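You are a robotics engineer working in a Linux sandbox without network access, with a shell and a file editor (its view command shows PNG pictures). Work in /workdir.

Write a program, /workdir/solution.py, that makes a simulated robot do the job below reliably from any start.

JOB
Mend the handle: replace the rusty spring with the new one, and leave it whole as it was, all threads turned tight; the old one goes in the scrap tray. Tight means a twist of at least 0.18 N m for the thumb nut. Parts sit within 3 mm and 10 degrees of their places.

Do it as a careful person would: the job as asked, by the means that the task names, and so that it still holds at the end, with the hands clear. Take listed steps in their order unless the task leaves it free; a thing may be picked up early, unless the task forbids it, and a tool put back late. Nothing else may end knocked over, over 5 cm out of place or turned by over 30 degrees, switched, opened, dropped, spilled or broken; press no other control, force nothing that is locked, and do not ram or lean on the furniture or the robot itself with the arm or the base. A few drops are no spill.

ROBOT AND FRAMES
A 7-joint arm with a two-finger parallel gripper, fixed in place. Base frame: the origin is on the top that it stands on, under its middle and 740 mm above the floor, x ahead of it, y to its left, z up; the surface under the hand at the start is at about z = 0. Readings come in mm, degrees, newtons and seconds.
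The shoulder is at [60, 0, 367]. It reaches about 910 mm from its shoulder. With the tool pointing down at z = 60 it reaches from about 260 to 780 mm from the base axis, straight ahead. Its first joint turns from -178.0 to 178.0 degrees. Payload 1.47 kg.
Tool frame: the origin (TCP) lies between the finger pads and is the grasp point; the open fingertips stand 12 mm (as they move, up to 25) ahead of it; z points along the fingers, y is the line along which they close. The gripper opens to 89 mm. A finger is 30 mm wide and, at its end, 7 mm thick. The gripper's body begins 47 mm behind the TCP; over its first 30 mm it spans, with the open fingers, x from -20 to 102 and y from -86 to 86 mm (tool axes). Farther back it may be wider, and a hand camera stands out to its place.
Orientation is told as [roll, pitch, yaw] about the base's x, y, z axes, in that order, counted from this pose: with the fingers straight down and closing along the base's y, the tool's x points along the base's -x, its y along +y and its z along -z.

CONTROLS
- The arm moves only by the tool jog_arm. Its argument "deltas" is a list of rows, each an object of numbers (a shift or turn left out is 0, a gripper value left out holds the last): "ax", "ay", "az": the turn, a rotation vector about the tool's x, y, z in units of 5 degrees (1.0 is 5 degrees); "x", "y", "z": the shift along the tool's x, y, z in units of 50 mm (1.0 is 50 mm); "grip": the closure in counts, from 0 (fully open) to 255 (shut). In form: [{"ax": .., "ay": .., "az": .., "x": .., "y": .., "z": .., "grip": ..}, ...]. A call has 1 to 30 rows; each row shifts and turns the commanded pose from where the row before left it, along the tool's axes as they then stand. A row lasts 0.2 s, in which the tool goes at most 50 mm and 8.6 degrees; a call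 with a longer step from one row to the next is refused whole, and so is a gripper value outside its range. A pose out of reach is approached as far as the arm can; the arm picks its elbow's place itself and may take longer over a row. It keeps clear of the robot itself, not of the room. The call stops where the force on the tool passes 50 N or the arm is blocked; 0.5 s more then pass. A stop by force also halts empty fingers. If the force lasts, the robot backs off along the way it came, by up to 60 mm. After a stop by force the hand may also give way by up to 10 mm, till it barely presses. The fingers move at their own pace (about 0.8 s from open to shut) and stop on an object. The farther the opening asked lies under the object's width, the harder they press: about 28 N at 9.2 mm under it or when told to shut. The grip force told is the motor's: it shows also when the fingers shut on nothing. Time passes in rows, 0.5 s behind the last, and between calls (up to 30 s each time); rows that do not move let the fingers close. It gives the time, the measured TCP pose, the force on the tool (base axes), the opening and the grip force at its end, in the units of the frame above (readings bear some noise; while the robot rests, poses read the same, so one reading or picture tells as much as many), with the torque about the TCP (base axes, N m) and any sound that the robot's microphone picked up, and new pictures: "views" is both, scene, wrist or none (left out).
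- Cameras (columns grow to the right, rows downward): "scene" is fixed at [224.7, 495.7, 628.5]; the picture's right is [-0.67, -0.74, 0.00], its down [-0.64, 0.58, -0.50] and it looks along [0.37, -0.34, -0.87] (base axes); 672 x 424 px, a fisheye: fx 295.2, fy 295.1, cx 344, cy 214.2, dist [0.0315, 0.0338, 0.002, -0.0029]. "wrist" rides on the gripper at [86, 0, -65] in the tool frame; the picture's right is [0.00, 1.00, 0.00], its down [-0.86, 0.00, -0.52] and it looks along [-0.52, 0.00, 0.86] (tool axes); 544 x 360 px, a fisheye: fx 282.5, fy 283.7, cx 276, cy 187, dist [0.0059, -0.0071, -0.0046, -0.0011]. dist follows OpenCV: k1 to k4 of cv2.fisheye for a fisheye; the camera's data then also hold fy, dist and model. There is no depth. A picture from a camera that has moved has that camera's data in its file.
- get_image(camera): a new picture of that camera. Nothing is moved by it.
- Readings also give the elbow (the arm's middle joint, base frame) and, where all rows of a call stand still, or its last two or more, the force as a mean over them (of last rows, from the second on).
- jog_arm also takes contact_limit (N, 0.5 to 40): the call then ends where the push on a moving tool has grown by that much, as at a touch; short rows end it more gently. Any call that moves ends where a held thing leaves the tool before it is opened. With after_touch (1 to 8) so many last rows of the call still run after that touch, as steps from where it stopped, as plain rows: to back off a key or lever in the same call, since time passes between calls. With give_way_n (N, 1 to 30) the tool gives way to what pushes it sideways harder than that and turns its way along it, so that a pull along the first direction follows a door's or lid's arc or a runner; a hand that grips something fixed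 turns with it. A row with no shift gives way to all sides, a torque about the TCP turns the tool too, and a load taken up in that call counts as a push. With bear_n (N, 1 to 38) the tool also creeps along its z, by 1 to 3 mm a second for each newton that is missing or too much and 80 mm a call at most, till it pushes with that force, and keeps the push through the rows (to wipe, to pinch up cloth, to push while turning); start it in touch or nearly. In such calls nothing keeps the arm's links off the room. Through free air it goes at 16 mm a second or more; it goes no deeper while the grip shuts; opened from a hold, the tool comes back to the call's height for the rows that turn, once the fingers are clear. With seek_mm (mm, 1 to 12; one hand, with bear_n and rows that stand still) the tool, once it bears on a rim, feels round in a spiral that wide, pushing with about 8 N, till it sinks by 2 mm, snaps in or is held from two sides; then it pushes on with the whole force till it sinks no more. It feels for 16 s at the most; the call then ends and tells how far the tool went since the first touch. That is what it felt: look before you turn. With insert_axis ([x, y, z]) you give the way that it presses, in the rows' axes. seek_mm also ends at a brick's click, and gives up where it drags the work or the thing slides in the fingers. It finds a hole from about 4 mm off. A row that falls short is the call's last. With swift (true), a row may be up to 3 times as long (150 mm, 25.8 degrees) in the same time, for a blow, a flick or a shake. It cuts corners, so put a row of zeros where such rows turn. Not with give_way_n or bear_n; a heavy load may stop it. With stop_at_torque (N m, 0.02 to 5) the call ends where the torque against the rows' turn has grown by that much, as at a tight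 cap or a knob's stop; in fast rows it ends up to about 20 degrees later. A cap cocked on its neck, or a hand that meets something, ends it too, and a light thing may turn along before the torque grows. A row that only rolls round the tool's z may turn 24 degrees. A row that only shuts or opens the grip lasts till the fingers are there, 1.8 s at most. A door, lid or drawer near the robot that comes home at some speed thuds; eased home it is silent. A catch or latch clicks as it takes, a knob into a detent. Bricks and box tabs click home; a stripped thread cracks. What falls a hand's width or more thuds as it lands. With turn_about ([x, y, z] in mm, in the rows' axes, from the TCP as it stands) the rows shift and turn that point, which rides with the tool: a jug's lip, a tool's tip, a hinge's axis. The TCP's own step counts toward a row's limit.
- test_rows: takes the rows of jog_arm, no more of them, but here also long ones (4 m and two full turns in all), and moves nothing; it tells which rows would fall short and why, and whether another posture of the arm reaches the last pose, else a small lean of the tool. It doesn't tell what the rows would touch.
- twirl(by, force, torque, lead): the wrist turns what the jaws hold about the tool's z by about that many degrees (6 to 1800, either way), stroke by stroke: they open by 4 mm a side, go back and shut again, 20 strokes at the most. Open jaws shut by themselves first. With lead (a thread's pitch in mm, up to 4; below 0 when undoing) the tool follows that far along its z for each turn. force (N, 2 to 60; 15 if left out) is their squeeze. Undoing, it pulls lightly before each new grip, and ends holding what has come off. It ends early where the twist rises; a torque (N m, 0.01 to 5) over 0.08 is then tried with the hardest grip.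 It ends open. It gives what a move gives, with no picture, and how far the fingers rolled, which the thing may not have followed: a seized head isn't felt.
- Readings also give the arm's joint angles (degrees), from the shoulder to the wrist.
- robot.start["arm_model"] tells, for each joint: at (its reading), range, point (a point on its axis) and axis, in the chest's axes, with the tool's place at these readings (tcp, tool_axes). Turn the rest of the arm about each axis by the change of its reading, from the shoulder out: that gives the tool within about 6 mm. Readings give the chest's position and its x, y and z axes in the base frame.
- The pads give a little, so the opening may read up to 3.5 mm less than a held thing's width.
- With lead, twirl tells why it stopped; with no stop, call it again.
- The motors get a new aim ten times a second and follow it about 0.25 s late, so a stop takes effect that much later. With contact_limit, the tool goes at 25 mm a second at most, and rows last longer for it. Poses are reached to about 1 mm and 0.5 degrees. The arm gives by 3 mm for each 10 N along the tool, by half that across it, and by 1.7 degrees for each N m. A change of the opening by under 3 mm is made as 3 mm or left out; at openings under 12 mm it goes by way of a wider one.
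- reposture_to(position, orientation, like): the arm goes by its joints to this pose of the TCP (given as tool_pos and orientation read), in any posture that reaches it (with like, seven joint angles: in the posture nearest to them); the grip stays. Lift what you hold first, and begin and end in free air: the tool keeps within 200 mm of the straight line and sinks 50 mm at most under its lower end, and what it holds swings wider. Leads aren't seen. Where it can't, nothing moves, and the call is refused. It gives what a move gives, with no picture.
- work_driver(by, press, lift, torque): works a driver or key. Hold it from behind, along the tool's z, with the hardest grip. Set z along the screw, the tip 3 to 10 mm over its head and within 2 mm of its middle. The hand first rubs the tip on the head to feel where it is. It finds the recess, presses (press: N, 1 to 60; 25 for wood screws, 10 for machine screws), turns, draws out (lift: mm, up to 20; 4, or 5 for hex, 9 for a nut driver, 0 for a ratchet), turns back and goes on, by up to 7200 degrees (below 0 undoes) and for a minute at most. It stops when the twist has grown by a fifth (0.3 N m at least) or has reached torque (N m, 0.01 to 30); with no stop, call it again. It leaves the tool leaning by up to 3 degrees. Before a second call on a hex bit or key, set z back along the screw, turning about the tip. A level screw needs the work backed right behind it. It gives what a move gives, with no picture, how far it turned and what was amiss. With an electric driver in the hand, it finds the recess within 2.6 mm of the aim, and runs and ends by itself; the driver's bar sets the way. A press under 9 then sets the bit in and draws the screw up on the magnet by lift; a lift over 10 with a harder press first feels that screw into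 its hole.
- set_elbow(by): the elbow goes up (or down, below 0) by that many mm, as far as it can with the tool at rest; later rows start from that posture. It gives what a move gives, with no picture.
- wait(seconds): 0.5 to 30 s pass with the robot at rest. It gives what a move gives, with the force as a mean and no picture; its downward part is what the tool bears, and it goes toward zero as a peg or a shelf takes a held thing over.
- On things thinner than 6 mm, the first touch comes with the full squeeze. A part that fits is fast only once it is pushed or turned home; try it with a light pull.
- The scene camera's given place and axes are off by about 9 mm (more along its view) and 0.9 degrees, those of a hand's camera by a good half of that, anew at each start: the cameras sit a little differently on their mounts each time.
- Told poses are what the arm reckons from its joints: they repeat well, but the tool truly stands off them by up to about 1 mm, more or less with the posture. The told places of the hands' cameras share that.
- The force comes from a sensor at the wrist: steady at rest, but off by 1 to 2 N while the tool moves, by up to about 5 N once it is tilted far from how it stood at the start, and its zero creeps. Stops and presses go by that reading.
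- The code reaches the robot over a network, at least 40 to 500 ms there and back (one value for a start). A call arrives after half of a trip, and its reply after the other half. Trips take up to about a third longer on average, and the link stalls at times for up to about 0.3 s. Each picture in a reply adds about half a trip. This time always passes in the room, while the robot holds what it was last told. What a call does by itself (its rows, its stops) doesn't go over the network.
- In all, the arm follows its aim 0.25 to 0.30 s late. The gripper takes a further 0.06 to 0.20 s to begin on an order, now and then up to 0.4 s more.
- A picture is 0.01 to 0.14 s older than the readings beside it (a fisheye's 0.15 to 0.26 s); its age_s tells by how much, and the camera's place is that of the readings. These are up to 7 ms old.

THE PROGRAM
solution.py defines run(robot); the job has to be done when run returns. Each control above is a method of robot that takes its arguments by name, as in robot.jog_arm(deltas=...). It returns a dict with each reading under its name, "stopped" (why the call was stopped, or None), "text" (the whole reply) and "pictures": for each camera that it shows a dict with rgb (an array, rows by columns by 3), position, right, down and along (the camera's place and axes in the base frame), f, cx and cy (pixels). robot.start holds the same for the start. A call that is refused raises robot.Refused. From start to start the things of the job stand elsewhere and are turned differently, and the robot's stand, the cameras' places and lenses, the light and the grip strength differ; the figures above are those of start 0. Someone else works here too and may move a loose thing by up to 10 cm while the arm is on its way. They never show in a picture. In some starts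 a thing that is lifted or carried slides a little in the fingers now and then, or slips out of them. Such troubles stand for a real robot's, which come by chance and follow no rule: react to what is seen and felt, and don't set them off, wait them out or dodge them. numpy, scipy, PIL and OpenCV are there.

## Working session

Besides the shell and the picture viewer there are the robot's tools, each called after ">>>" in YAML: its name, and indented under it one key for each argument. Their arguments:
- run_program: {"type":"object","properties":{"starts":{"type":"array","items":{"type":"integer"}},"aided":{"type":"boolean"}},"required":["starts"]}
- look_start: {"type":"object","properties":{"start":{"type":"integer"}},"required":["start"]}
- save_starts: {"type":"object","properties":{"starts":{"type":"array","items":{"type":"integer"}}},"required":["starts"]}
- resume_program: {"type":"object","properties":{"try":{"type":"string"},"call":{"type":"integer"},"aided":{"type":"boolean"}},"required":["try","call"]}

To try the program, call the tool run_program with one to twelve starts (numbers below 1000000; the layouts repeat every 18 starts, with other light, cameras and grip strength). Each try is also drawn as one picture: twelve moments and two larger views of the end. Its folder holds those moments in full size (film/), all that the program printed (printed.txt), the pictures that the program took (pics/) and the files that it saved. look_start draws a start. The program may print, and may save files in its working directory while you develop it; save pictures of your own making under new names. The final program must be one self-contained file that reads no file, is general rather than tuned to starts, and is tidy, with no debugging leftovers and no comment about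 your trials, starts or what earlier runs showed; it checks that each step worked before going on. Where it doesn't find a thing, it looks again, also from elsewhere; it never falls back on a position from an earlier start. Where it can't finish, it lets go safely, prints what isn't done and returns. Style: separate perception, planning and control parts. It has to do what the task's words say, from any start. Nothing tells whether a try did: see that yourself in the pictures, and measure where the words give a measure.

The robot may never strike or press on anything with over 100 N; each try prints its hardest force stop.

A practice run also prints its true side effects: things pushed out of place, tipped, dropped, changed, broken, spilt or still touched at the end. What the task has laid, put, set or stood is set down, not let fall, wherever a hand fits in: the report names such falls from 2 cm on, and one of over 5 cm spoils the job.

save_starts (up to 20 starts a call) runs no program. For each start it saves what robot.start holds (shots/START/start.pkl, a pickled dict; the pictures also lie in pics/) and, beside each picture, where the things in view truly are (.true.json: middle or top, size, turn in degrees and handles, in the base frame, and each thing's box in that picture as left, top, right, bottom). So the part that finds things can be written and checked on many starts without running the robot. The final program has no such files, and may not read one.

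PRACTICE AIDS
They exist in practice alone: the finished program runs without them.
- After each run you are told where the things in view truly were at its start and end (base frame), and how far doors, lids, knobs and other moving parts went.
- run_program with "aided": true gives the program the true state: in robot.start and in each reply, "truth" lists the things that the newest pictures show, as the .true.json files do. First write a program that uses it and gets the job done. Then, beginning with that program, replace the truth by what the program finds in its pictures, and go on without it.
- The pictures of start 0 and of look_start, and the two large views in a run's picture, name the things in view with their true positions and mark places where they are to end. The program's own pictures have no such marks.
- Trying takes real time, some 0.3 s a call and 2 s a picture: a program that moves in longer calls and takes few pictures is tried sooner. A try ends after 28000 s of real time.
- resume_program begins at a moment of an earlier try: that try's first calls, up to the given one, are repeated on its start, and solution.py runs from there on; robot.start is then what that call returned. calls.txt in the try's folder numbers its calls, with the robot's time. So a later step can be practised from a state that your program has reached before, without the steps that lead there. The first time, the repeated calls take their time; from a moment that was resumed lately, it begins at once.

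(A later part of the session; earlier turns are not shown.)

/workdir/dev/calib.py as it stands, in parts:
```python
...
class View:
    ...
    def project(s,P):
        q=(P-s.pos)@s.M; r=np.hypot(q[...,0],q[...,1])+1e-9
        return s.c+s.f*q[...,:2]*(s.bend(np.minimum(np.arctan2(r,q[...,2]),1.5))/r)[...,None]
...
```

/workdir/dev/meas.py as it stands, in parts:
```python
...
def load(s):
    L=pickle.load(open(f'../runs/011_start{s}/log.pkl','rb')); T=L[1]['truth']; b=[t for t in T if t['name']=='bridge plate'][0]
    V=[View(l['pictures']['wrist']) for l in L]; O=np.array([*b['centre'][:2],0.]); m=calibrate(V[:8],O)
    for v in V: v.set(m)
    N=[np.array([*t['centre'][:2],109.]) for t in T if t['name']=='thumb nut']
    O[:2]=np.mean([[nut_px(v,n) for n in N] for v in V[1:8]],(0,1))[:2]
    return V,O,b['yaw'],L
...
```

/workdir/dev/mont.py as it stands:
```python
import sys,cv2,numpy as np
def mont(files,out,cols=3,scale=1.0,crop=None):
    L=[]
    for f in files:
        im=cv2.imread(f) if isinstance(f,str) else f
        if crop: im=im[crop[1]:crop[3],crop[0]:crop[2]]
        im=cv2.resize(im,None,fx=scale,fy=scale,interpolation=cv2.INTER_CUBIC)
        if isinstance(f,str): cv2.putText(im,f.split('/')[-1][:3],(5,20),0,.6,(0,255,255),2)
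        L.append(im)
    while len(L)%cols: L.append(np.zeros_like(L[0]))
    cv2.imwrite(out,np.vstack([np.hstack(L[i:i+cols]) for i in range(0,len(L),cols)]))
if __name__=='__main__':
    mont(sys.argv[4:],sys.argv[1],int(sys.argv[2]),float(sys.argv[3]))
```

View /workdir/pics/a.png

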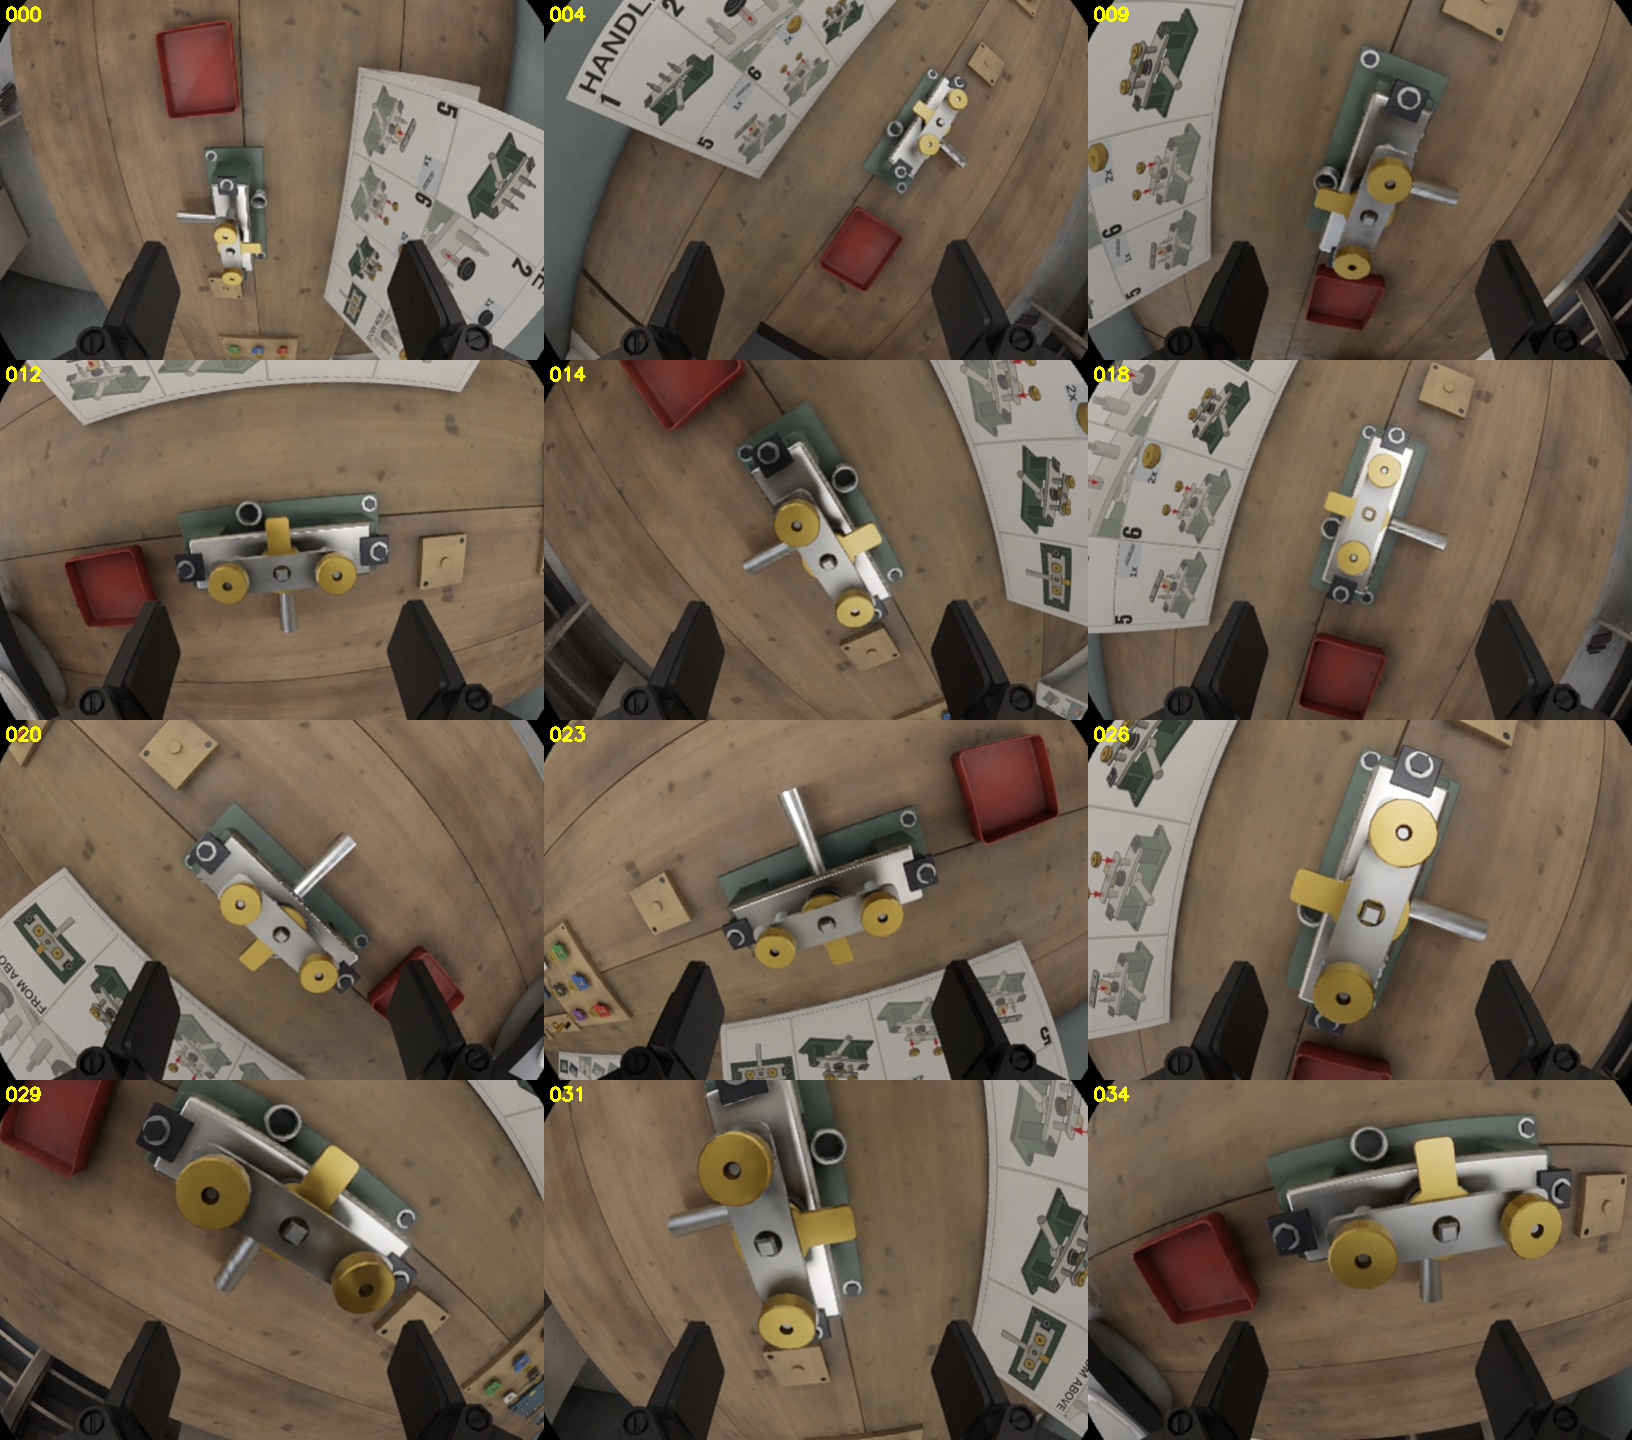

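```bash
cd /workdir; cat > /tmp/v.py <<'E'
import pickle,sys,cv2,numpy as np
sys.path.insert(0,'dev')
from mont import mont
ims=[]
for f in ('runs/006_start2/log.pkl','dev/log007.pkl','runs/008_start2/log.pkl','runs/009_start2/log.pkl'):
    L=pickle.load(open(f,'rb'))
    for i,l in enumerate(L):
        im=l['pictures']['wrist']['rgb'][:,:,::-1].copy()
        cv2.putText(im,f"{f[5:8]}:{i} {l.get('tag')} z{l['tool_pos'][2]}",(5,20),0,.6,(0,255,255),2); ims.append(im)
print(len(ims))
mont(ims[:20],'pics/a.png',4,.8); mont(ims[20:],'pics/b.png',4,.8)
E
python3 /tmp/v.py
```

```text
60
```

View /workdir/pics/a.png

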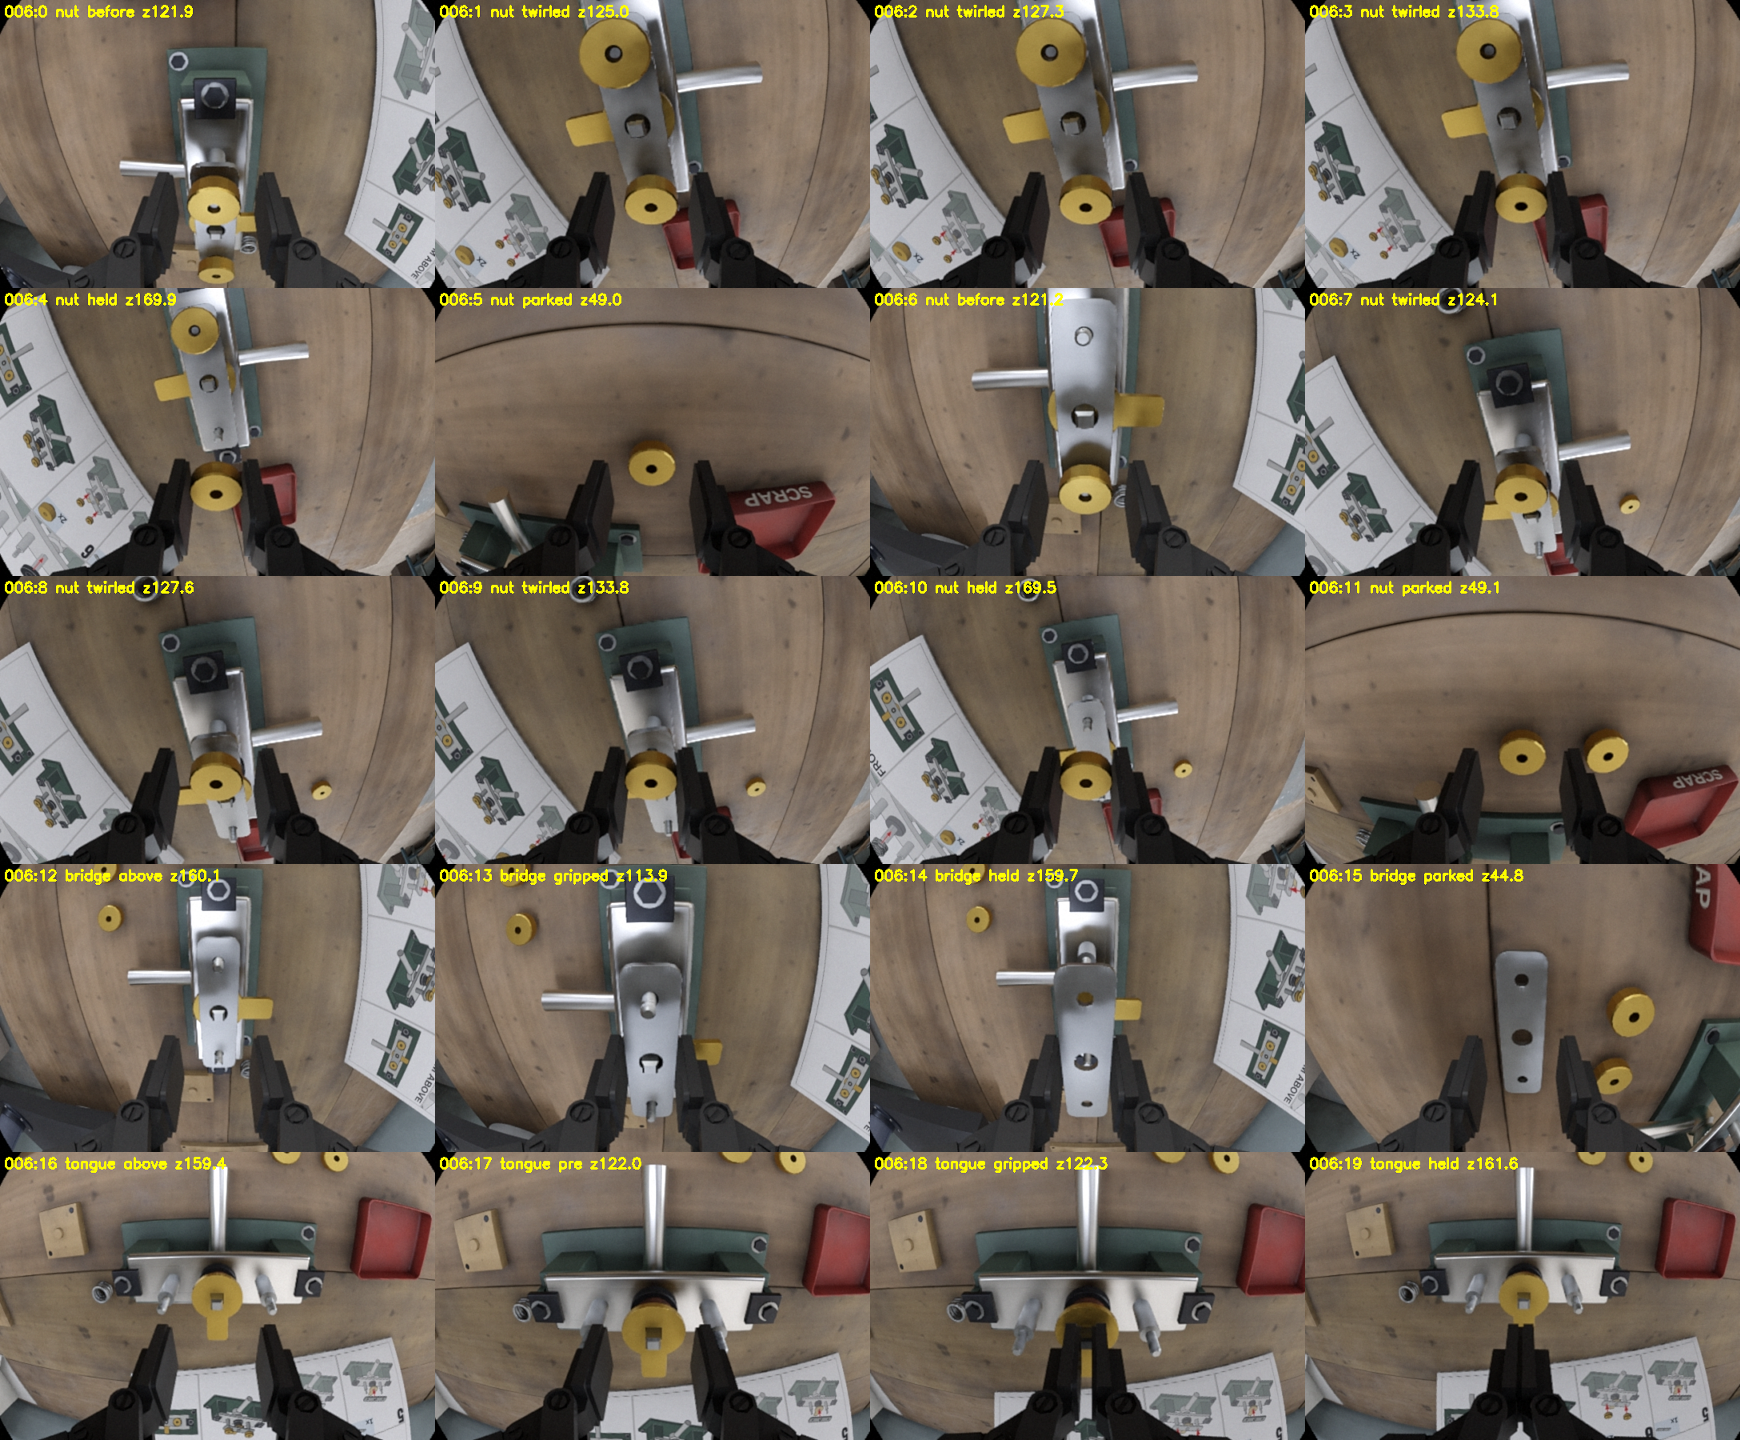

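View /workdir/pics/b.png

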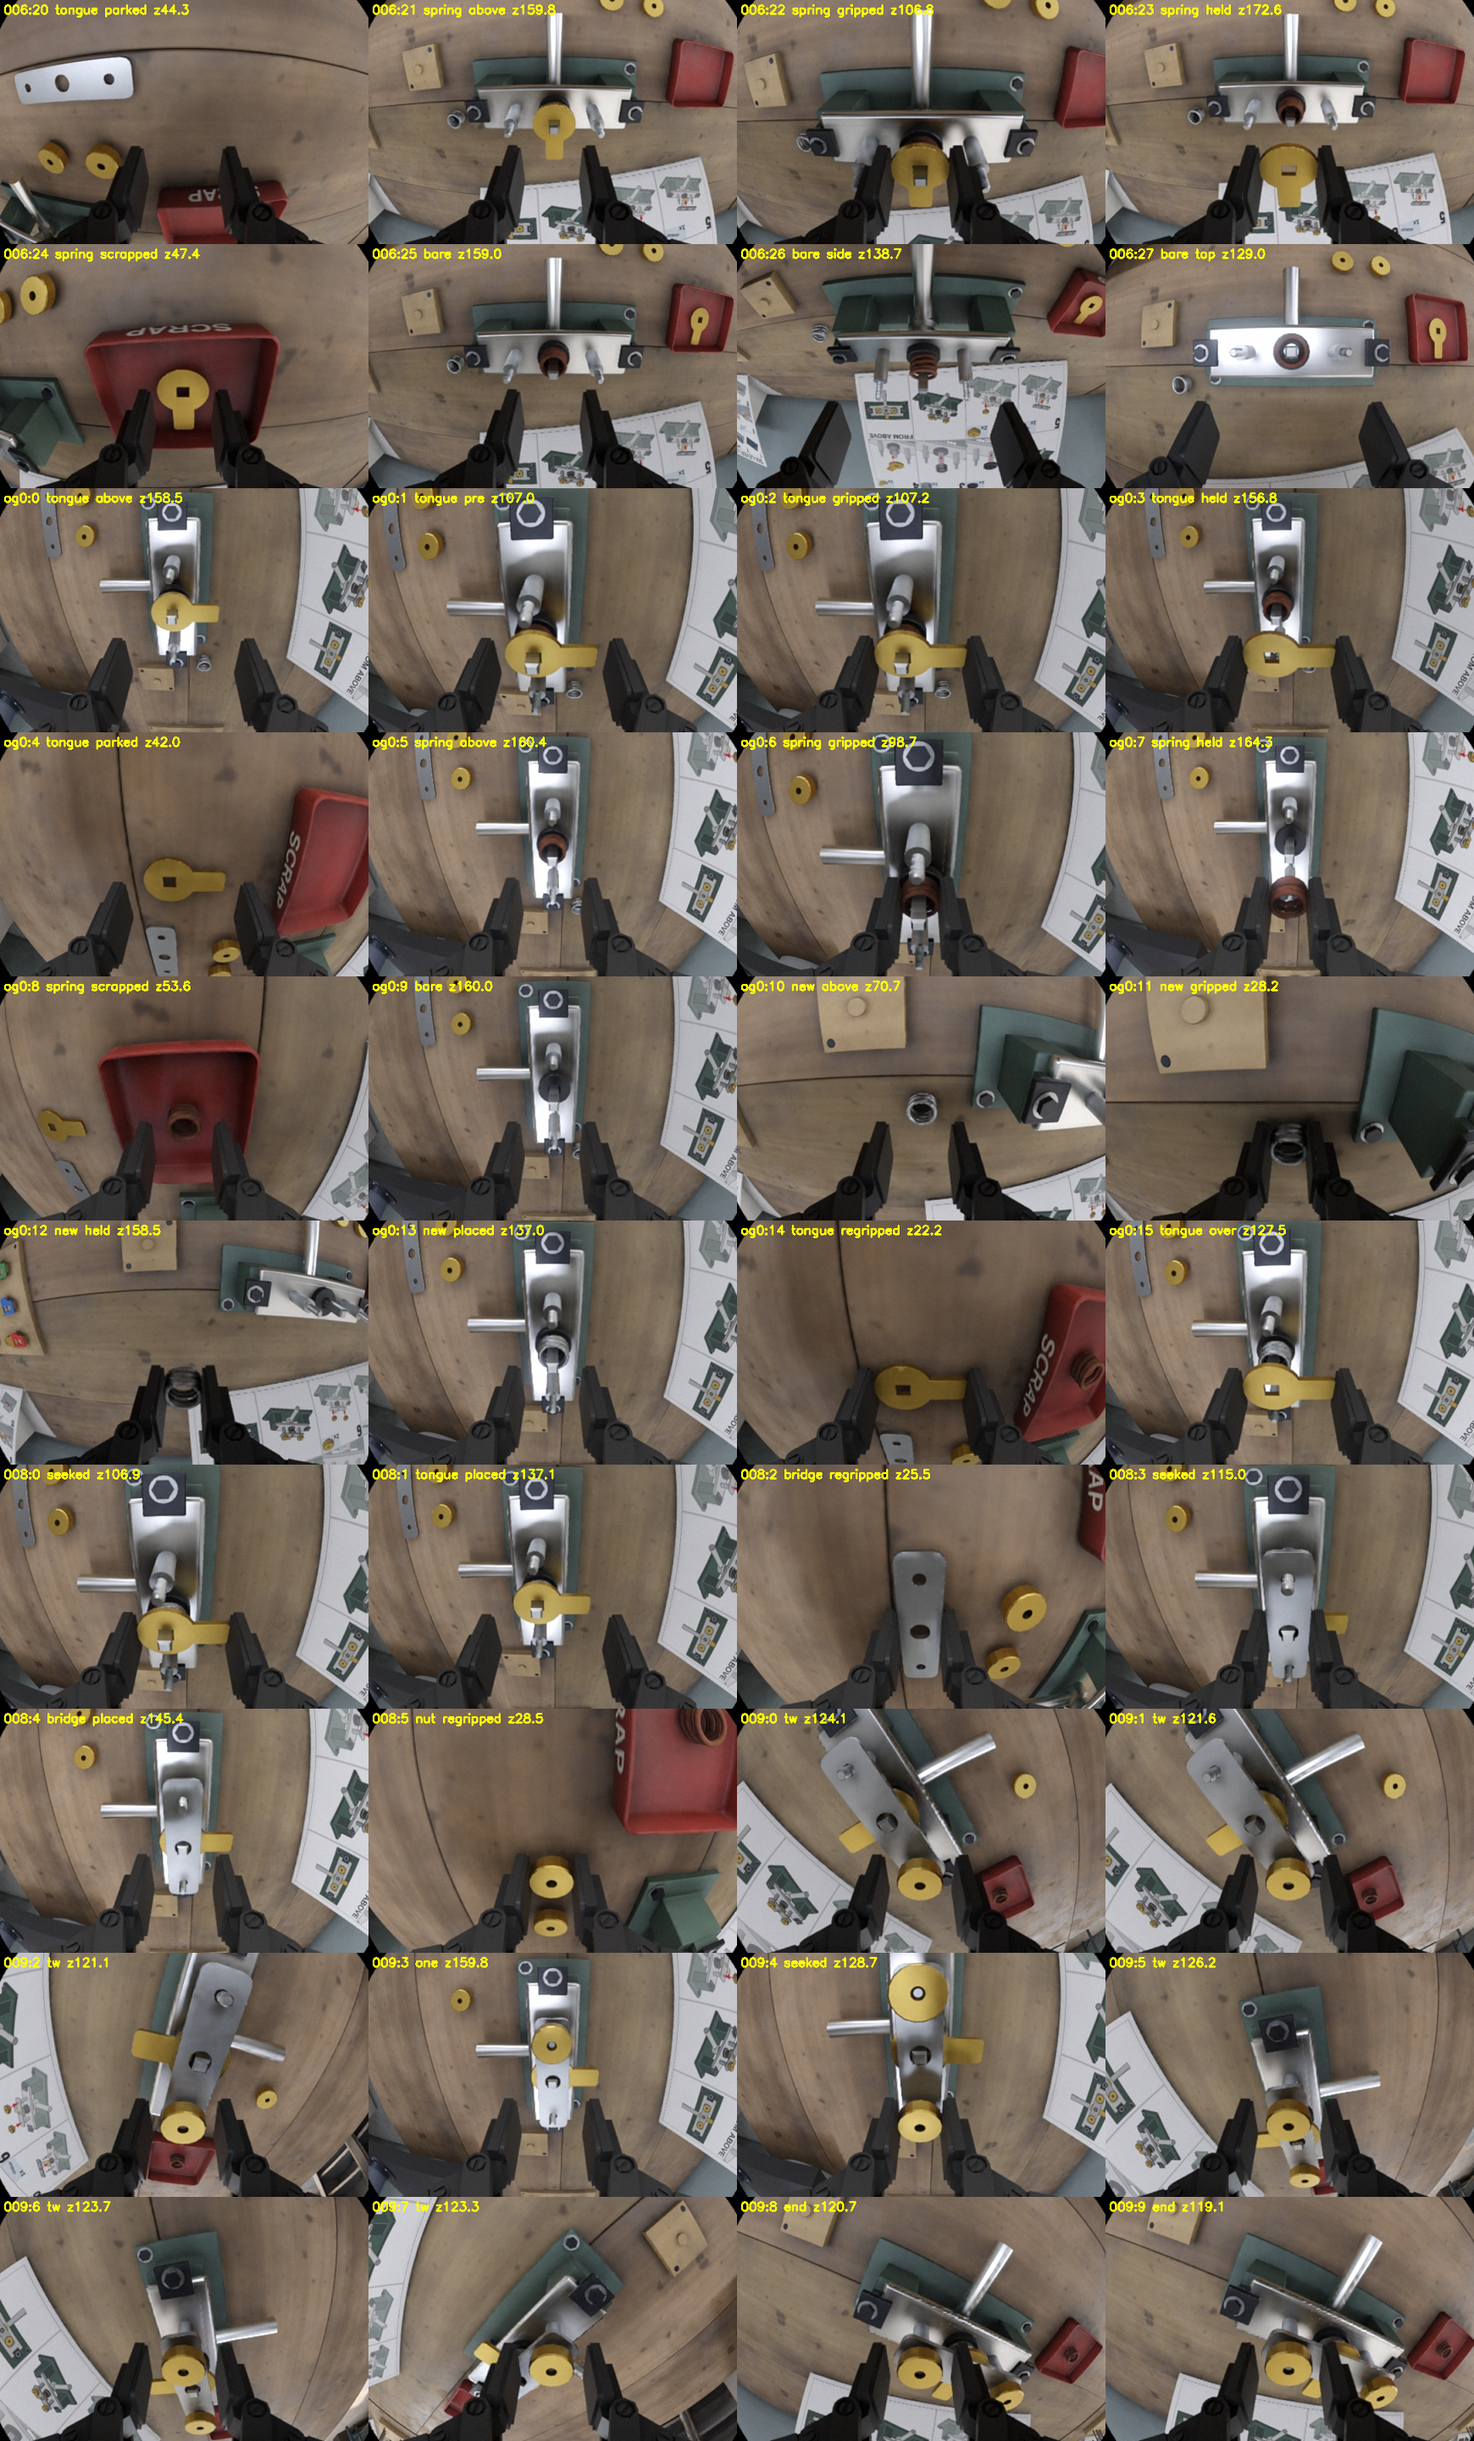

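```bash
cd /workdir; for s in 0 13 17; do echo == $s; grep -E "^(None|coarse|survey|spring) " runs/011_start$s/printed.txt | cut -c1-175 | sed 's/  */ /g' | awk 'NR<=12' | sed 's/err.*\] \[\(.*\)\] None/\1/' ; done; python3 - <<'E'
import pickle,numpy as np
for s in range(18):
    d=pickle.load(open(f'shots/{s}/start.pkl','rb'))
    print(s,d['tool_pos'],d['joint angles'])
print(d['arm_model'])
E
```

```text
== 0
None [459. -56. 340.] [0. 0. 0.] -95.0, -51.3, 66.0, 124.9, 45.7, 84.4, 133.8
coarse [459. -56. 340.] [173. 25. 0.] -38.6, -34.2, 29.6, 150.8, 29.3, 37.6, -23.1
None [441. 40. 340.] [185. 0. 0.] -30.5, -20.8, 32.9, 132.0, 11.9, 65.8, -9.4
survey [475. 43. 185.] [185. 0. 0.] -31.8, 4.6, 37.6, 138.6, -4.3, 37.8, 3.9
survey [444. 48. 195.] [250. 15. 0.] -26.5, -5.7, 29.3, 148.7, 31.1, 34.0, -92.9
survey [430. 51. 188.] [315. 5. 0.] -22.9, -2.6, 29.1, 144.7, 8.1, 40.8, -135.0
survey [391. 35. 235.] [185. 25. 0.] -18.3, -37.1, 36.4, 170.8, 48.3, 21.4, -30.8
survey [445. 32. 195.] [120. 15. 0.] -69.1, -30.9, 83.7, 148.3, 29.5, 34.5, 50.5
survey [432. 28. 188.] [55. 5. 0.] -81.6, -38.2, 87.0, 141.5, 44.3, 54.1, 97.6
survey [413. 37. 130.] [185. 20. 0.] -131.9, -3.1, 132.3, 167.2, -21.9, -10.2, 18.1
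spring [464. 91. 140.] [246. 0. 0.] -125.7, -48.1, 119.2, 110.2, -127.7, -54.9, 81.5
spring [516. 104. 140.] [291. 0. 0.] -137.1, -51.4, 130.4, 92.6, -135.2, -57.7, 47.5
== 13
None [ -5. 390. 340.] [360. 0. 0.] 89.0, -15.1, 9.7, 130.3, 2.8, 64.6, -83.0
coarse [ -5. 390. 340.] [271. 25. 0.] 74.8, -34.8, 25.8, 152.4, 18.6, 35.9, -4.1
None [183. 340. 340.] [242. 0. 0.] 63.4, -21.8, 5.9, 136.2, 2.5, 65.4, 6.2
survey [199. 370. 185.] [242. 0. 0.] 61.4, -0.1, 8.1, 143.5, 0.1, 36.7, 7.6
survey [178. 347. 195.] [307. 15. 0.] 69.8, -10.0, -2.7, 154.8, 25.9, 29.8, -81.4
survey [168. 337. 188.] [372. 5. 0.] 71.8, -6.1, -1.5, 149.1, 6.6, 39.7, -126.1
survey [159. 296. 235.] [242. 25. 0.] 56.1, -43.1, 29.2, 176.4, 31.3, 21.2, -6.1
survey [192. 339. 195.] [177. 15. 0.] 6.5, -23.8, 72.1, 152.0, 14.1, 34.2, 69.5
survey [189. 326. 188.] [112. 5. 0.] -6.6, -27.1, 78.5, 147.3, 32.5, 47.3, 114.0
survey [169. 315. 130.] [242. 20. 0.] 18.3, 2.3, 38.2, 158.0, -101.9, -0.6, 96.6
spring [193. 257. 140.] [347. 0. 0.] -45.2, 47.2, 96.5, 159.8, -66.8, 52.2, -57.2
spring [171. 307. 140.] [392. 0. 0.] -27.6, 51.2, 90.6, 152.1, -68.7, 56.6, -93.3
== 17
None [371. 384. 378.] [360. 0. 0.] 44.0, 3.2, 7.2, 104.8, -0.4, 72.1, -128.7
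coarse [371. 384. 378.] [226. 25. 0.] 34.6, -14.0, 16.2, 131.7, 3.3, 36.8, 2.9
None [547. 217. 340.] [202. 0. 0.] 20.4, 11.7, 4.1, 100.1, -1.2, 68.4, 3.4
survey [579. 230. 185.] [202. 0. 0.] 22.5, 27.8, 1.5, 103.7, -1.3, 48.8, 3.2
survey [548. 226. 195.] [267. 15. 0.] 0.4, 20.1, 21.4, 118.4, 10.6, 37.2, -74.4
survey [534. 224. 188.] [332. 5. 0.] -1.2, 24.7, 27.4, 111.2, -9.5, 50.1, -120.6
survey [500. 198. 235.] [202. 25. 0.] 2.4, -1.1, 21.7, 145.9, -5.1, 9.9, 7.4
survey [553. 211. 195.] [137. 15. 0.] 12.9, 20.4, 15.4, 115.8, -29.4, 43.5, 92.4
survey [542. 203. 188.] [72. 5. 0.] 16.0, 22.6, 8.8, 111.0, -9.4, 50.8, 139.2
survey [520. 206. 130.] [202. 20. 0.] -1.6, 22.1, 19.5, 134.5, -49.8, 6.7, 42.6
spring [582. 235. 140.] [207. 0. 0.] -5.9, 39.0, 34.5, 102.5, -29.1, 47.5, 16.2
spring [631. 211. 140.] [252. 0. 0.] -11.6, 48.2, 41.0, 90.8, -36.7, 55.3, -30.2
0 [459.2, -55.6, 323.4] [-95.3, -51.8, 67.9, 126.7, 47.3, 82.5, 133.2]
1 [456.1, -79.3, 338.7] [-100.0, -53.6, 66.3, 124.6, 47.6, 85.9, 129.1]
2 [264.1, 303.6, 373.9] [47.5, -21.8, 7.5, 130.5, 2.9, 71.2, -126.5]
3 [420.5, -124.2, 314.3] [-45.7, -17.8, 24.8, 135.6, 8.4, 61.0, 154.0]
4 [468.3, 256.7, 303.2] [15.9, 3.9, 16.7, 116.5, -1.3, 59.7, -146.8]
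5 [458.6, -62.9, 346.0] [-97.0, -52.5, 65.6, 123.9, 46.4, 86.1, 132.2]
6 [348.1, 245.6, 284.2] [41.0, -14.4, -0.5, 139.4, -0.2, 55.1, -139.5]
7 [367.4, 134.8, 384.1] [62.8, -33.5, -31.0, 133.2, -16.9, 77.0, -139.8]
8 [101.9, 451.8, 313.2] [79.7, -2.0, 5.0, 121.6, 0.2, 60.5, -95.6]
9 [294.0, -397.9, 341.8] [-60.6, -2.0, 1.0, 116.8, 0.0, 65.2, 120.4]
10 [278.5, -421.7, 333.7] [-63.1, 0.8, 0.5, 114.9, 0.0, 64.3, 117.4]
11 [416.1, -230.9, 307.9] [-40.8, -7.4, 7.6, 128.4, 1.2, 58.9, 146.1]
12 [377.4, -219.2, 296.5] [-52.7, -14.7, 17.2, 136.9, 5.1, 57.3, 141.2]
13 [-5.2, 389.8, 313.4] [89.2, -13.5, 9.7, 133.2, 2.6, 60.1, -82.7]
14 [138.5, -421.8, 367.3] [-83.0, -9.1, 3.3, 120.1, 0.6, 69.0, 100.0]
15 [460.1, 47.7, 343.1] [89.1, -43.9, -65.3, 125.4, -39.8, 79.6, -139.7]
16 [460.4, -45.6, 296.4] [-93.4, -50.7, 71.1, 129.7, 48.6, 77.9, 134.7]
17 [371.1, 383.8, 378.4] [44.0, 3.2, 7.2, 104.8, -0.4, 72.1, -128.7]
{'at': [43.95, 3.16, 7.23, 104.77, -0.45, 72.08, -128.71], 'range': [[-175.0, 175.0], [-116.0, 118.0], [-175.0, 175.0], [-3.0, 181.0], [-175.0, 175.0], [-95.0, 178.0], [-175.0, 175.0]], 'point': [[60.0, 0.0, 0.0], [60.0, 0.0, 0.0], [71.6, 11.2, 292.6], [104.5, 52.0, 289.7], [323.5, 324.7, 258.2], [323.5, 324.7, 258.2], [371.1, 384.0, 161.2]], 'axis': [[0.0, 0.0, 1.0], [-0.6941, 0.7199, 0.0], [0.0396, 0.0382, 0.9985], [-0.7791, 0.6269, 0.0069], [0.5949, 0.7427, -0.3074], [-0.7806, 0.625, -0.0005], [0.0005, -0.0001, -1.0]], 'slides': [False, False, False, False, False, False, False], 'tcp': [371.2, 384.0, 11.4], 'tool_axes': [[-1.0, -0.0005, -0.0005], [-0.0005, 1.0, -0.0001], [0.0005, -0.0001, -1.0]]}
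```

```bash
cd /workdir; python3 dev/mont.py pics/a.png 6 .5 $(for s in $(seq 0 17); do echo shots/$s/pics/000_wrist.png; done); ls shots/0 shots/0/pics
```

```text
shots/0:
pics
start.pkl

shots/0/pics:
000_scene.json
000_scene.png
000_scene.true.json
000_wrist.json
000_wrist.png
000_wrist.true.json
```

View /workdir/pics/a.png

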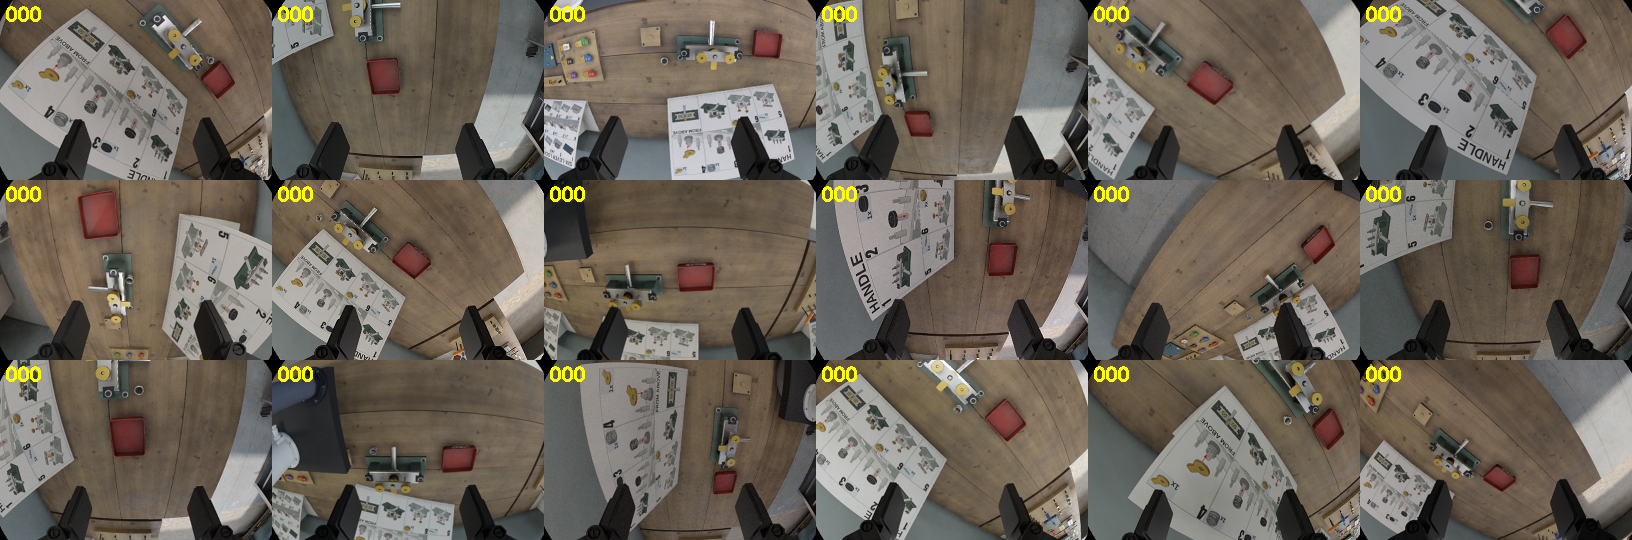

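```bash
cd /workdir/dev; cat > /tmp/c.py <<'E'
import sys; sys.path.insert(0,'.')
from meas import *
import pickle
np.set_printoptions(precision=2,suppress=True,linewidth=200)
cache={}
for s in (0,3,5,6,13,15,17):
    V,O,yaw,L=load(s); cache[s]=([ (v.pic,v.pos,v.M) for v in V],O,yaw)
    T={t['name']:t for l in L for t in l['truth']}
    for i in (1,2,5):
        v=V[i]; lg=np.log(cv2.GaussianBlur(v.rgb.astype(np.float32),(0,0),1)+4)
        F=np.dstack([lg[...,0]-lg[...,1],lg[...,1]-lg[...,2],lg.mean(2)])
        def at(P):
            px=np.round(v.project(np.array(P,float)@Rz(yaw).T+O)).astype(int); px=px[(px[:,0]>0)&(px[:,0]<544)&(px[:,1]>0)&(px[:,1]<300)]
            return np.median(F[px[:,1],px[:,0]],0) if len(px) else np.full(3,np.nan)
        w=at([[u,vv,0] for u in range(-100,100,10) for vv in (-120,-140,-160,75)])
        ring=[[36*k+8*np.cos(t),8*np.sin(t),109] for t in np.arange(0,6.3,.5) for k in (1,-1)]
        tr=(np.array(T['scrap tray']['centre'])-O)@Rz(yaw)
        print(s,i,'wood',w,'brass',at(ring)-w,'tab',at([[0,30,89],[2,28,89]])-w,'steel',at([[17,0,94],[-17,0,94]])-w,'green',at([[-97,25,8],[97,-25,8]])-w,'tray',at([[tr[0],tr[1],4]])-w,'peg',at([[165,-40,8],[195,-40,8]])-w)
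print(T.keys()); print(T['scrap tray'],T['new spring'])
E
python3 /tmp/c.py 2>&1 | grep -v Warn
```

```text
0 1 wood [0.18 0.22 4.63] brass [0.01 0.5  0.05] tab [-0.06  0.32  0.43] steel [-0.12 -0.09  0.1 ] green [-0.14 -0.06 -0.57] tray [ 0.63 -0.16 -0.4 ] peg [-0.03  0.05  0.15]
0 2 wood [0.18 0.21 4.59] brass [-0.01  0.43  0.2 ] tab [ 0.02  0.56 -0.01] steel [-0.16 -0.2   0.14] green [-0.23 -0.14 -0.23] tray [nan nan nan] peg [-0.02  0.06  0.17]
0 5 wood [0.18 0.22 4.59] brass [0.   0.48 0.05] tab [-0.01  0.46  0.14] steel [-0.16 -0.2  -0.11] green [-0.22 -0.2  -0.33] tray [ 0.62 -0.15 -0.43] peg [-0.03  0.03  0.28]
3 1 wood [0.14 0.22 4.56] brass [-0.01  0.46  0.2 ] tab [-0.05  0.29  0.49] steel [-0.09  0.02  0.25] green [-0.15  0.04 -0.39] tray [nan nan nan] peg [-0.02  0.04  0.24]
3 2 wood [0.13 0.21 4.58] brass [0.  0.5 0.1] tab [ 0.04  0.58 -0.06] steel [-0.15 -0.18 -0.01] green [-0.25 -0.15 -0.21] tray [nan nan nan] peg [-0.08 -0.08 -0.33]
3 5 wood [0.14 0.22 4.6 ] brass [-0.01  0.46  0.09] tab [ 0.02  0.52 -0.06] steel [-0.18 -0.24 -0.12] green [-0.21 -0.2  -0.11] tray [ 0.61 -0.21 -0.37] peg [-0.02  0.04  0.18]
5 1 wood [0.16 0.21 4.51] brass [0.01 0.5  0.02] tab [-0.04  0.39  0.35] steel [-0.12 -0.1   0.15] green [-0.18 -0.16 -0.02] tray [ 0.59 -0.18 -0.31] peg [-0.03  0.04  0.26]
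5 2 wood [0.15 0.2  4.5 ] brass [-0.03  0.39  0.31] tab [0.01 0.52 0.09] steel [-0.15 -0.19  0.24] green [-0.23 -0.16 -0.08] tray [nan nan nan] peg [nan nan nan]
5 5 wood [0.15 0.2  4.58] brass [-0.01  0.46  0.11] tab [-0.02  0.44  0.21] steel [-0.16 -0.2   0.23] green [-0.22 -0.15 -0.22] tray [nan nan nan] peg [-0.01  0.08  0.06]
6 1 wood [0.17 0.24 4.59] brass [-0.02  0.42  0.07] tab [0.   0.47 0.05] steel [-0.09  0.09  0.05] green [-0.21 -0.14 -0.21] tray [ 0.62 -0.17 -0.52] peg [-0.03  0.04  0.28]
6 2 wood [0.17 0.23 4.73] brass [ 0.02  0.52 -0.13] tab [ 0.02  0.54 -0.04] steel [-0.15 -0.2  -0.27] green [-0.21 -0.18 -0.26] tray [ 0.69 -0.14 -0.58] peg [-0.03  0.04  0.19]
6 5 wood [0.16 0.22 4.77] brass [-0.01  0.45  0.1 ] tab [0.   0.47 0.09] steel [-0.14 -0.19  0.25] green [-0.11  0.16 -0.01] tray [-0.1  -0.14 -1.25] peg [-0.03  0.03  0.23]
13 1 wood [0.13 0.23 4.53] brass [0.   0.51 0.13] tab [-0.04  0.4   0.41] steel [-0.08  0.1   0.12] green [-0.19 -0.1  -0.36] tray [ 0.59 -0.21 -0.23] peg [0.   0.13 0.03]
13 2 wood [0.13 0.21 4.65] brass [0.02 0.56 0.01] tab [ 0.04  0.62 -0.11] steel [-0.13 -0.16 -0.12] green [-0.28 -0.15 -0.27] tray [ 0.55 -0.2  -0.28] peg [-0.15 -0.23 -0.79]
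13 5 wood [0.13 0.22 4.58] brass [-0.01  0.47  0.08] tab [0.   0.49 0.16] steel [-0.18 -0.26 -0.12] green [-0.25 -0.22 -0.28] tray [ 0.58 -0.22 -0.24] peg [-0.01  0.07  0.24]
15 1 wood [0.15 0.24 4.69] brass [0.   0.49 0.04] tab [-0.05  0.34  0.35] steel [-0.13 -0.15  0.16] green [-0.2  -0.14 -0.33] tray [ 0.58 -0.16 -0.31] peg [-0.02  0.05  0.14]
15 2 wood [0.14 0.22 4.7 ] brass [0.   0.5  0.05] tab [ 0.03  0.59 -0.1 ] steel [-0.12 -0.14 -0.08] green [-0.23 -0.13 -0.26] tray [nan nan nan] peg [-0.01  0.08  0.04]
15 5 wood [0.14 0.23 4.76] brass [ 0.02  0.52 -0.19] tab [ 0.02  0.54 -0.24] steel [-0.17 -0.24 -0.2 ] green [-0.22 -0.21 -0.64] tray [ 0.57 -0.19 -0.39] peg [0.   0.08 0.05]
17 1 wood [0.17 0.22 4.52] brass [ 0.02  0.54 -0.03] tab [-0.01  0.44  0.24] steel [-0.05  0.19 -0.07] green [-0.21 -0.12 -0.54] tray [nan nan nan] peg [-0.01  0.07  0.11]
17 2 wood [0.17 0.2  4.63] brass [ 0.04  0.6  -0.13] tab [ 0.05  0.63 -0.17] steel [-0.14 -0.15 -0.19] green [-0.25 -0.17 -0.48] tray [ 0.57 -0.19 -0.35] peg [-0.17 -0.23 -1.15]
17 5 wood [0.18 0.23 4.5 ] brass [ 0.02  0.54 -0.17] tab [ 0.07  0.65 -0.39] steel [-0.18 -0.24 -0.28] green [-0.24 -0.21 -0.4 ] tray [ 0.63 -0.22 -0.34] peg [-0.01  0.07  0.13]
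dict_keys(['spring seat', 'new spring', 'latch tongue', 'bridge plate', 'thumb nut', 'handle scrap', 'scrap tray', 'handle leaflet', 'blue lock lever', 'green lock lever', 'red lock lever', 'rusty spring'])
{'name': 'scrap tray', 'centre': [667.0, 387.0, 12.0], 'size': [110.0, 90.0, 24.0], 'yaw': -132.0, 'tilt': 0, 'foot_top_z': [0.0, 24.0]} {'name': 'new spring', 'centre': [650.0, 269.0, 12.0], 'size': [24.0, 24.0, 16.0], 'yaw': -143.0, 'tilt': 24, 'foot_top_z': [-1.0, 25.0]}
```

```bash
cd /workdir; cat > /tmp/v.py <<'E'
import pickle,sys,cv2,numpy as np
sys.path.insert(0,'dev')
from mont import mont
A=pickle.load(open('runs/006_start2/log.pkl','rb'));B=pickle.load(open('dev/log007.pkl','rb'))
def c(l,x,y,h=60): return cv2.resize(l['pictures']['wrist']['rgb'][y-h:y+h,x-h:x+h,::-1],(400,400),interpolation=cv2.INTER_CUBIC)
mont([c(A[0],268,255),c(A[4],270,255),c(A[20],130,235),c(A[11],380,225),c(B[10],272,195,40),c(B[11],270,245,45),c(B[13],272,185,45),c(B[7],272,245,45)],'pics/a.png',4,1)
E
python3 /tmp/v.py
```

```text
(no output)
```

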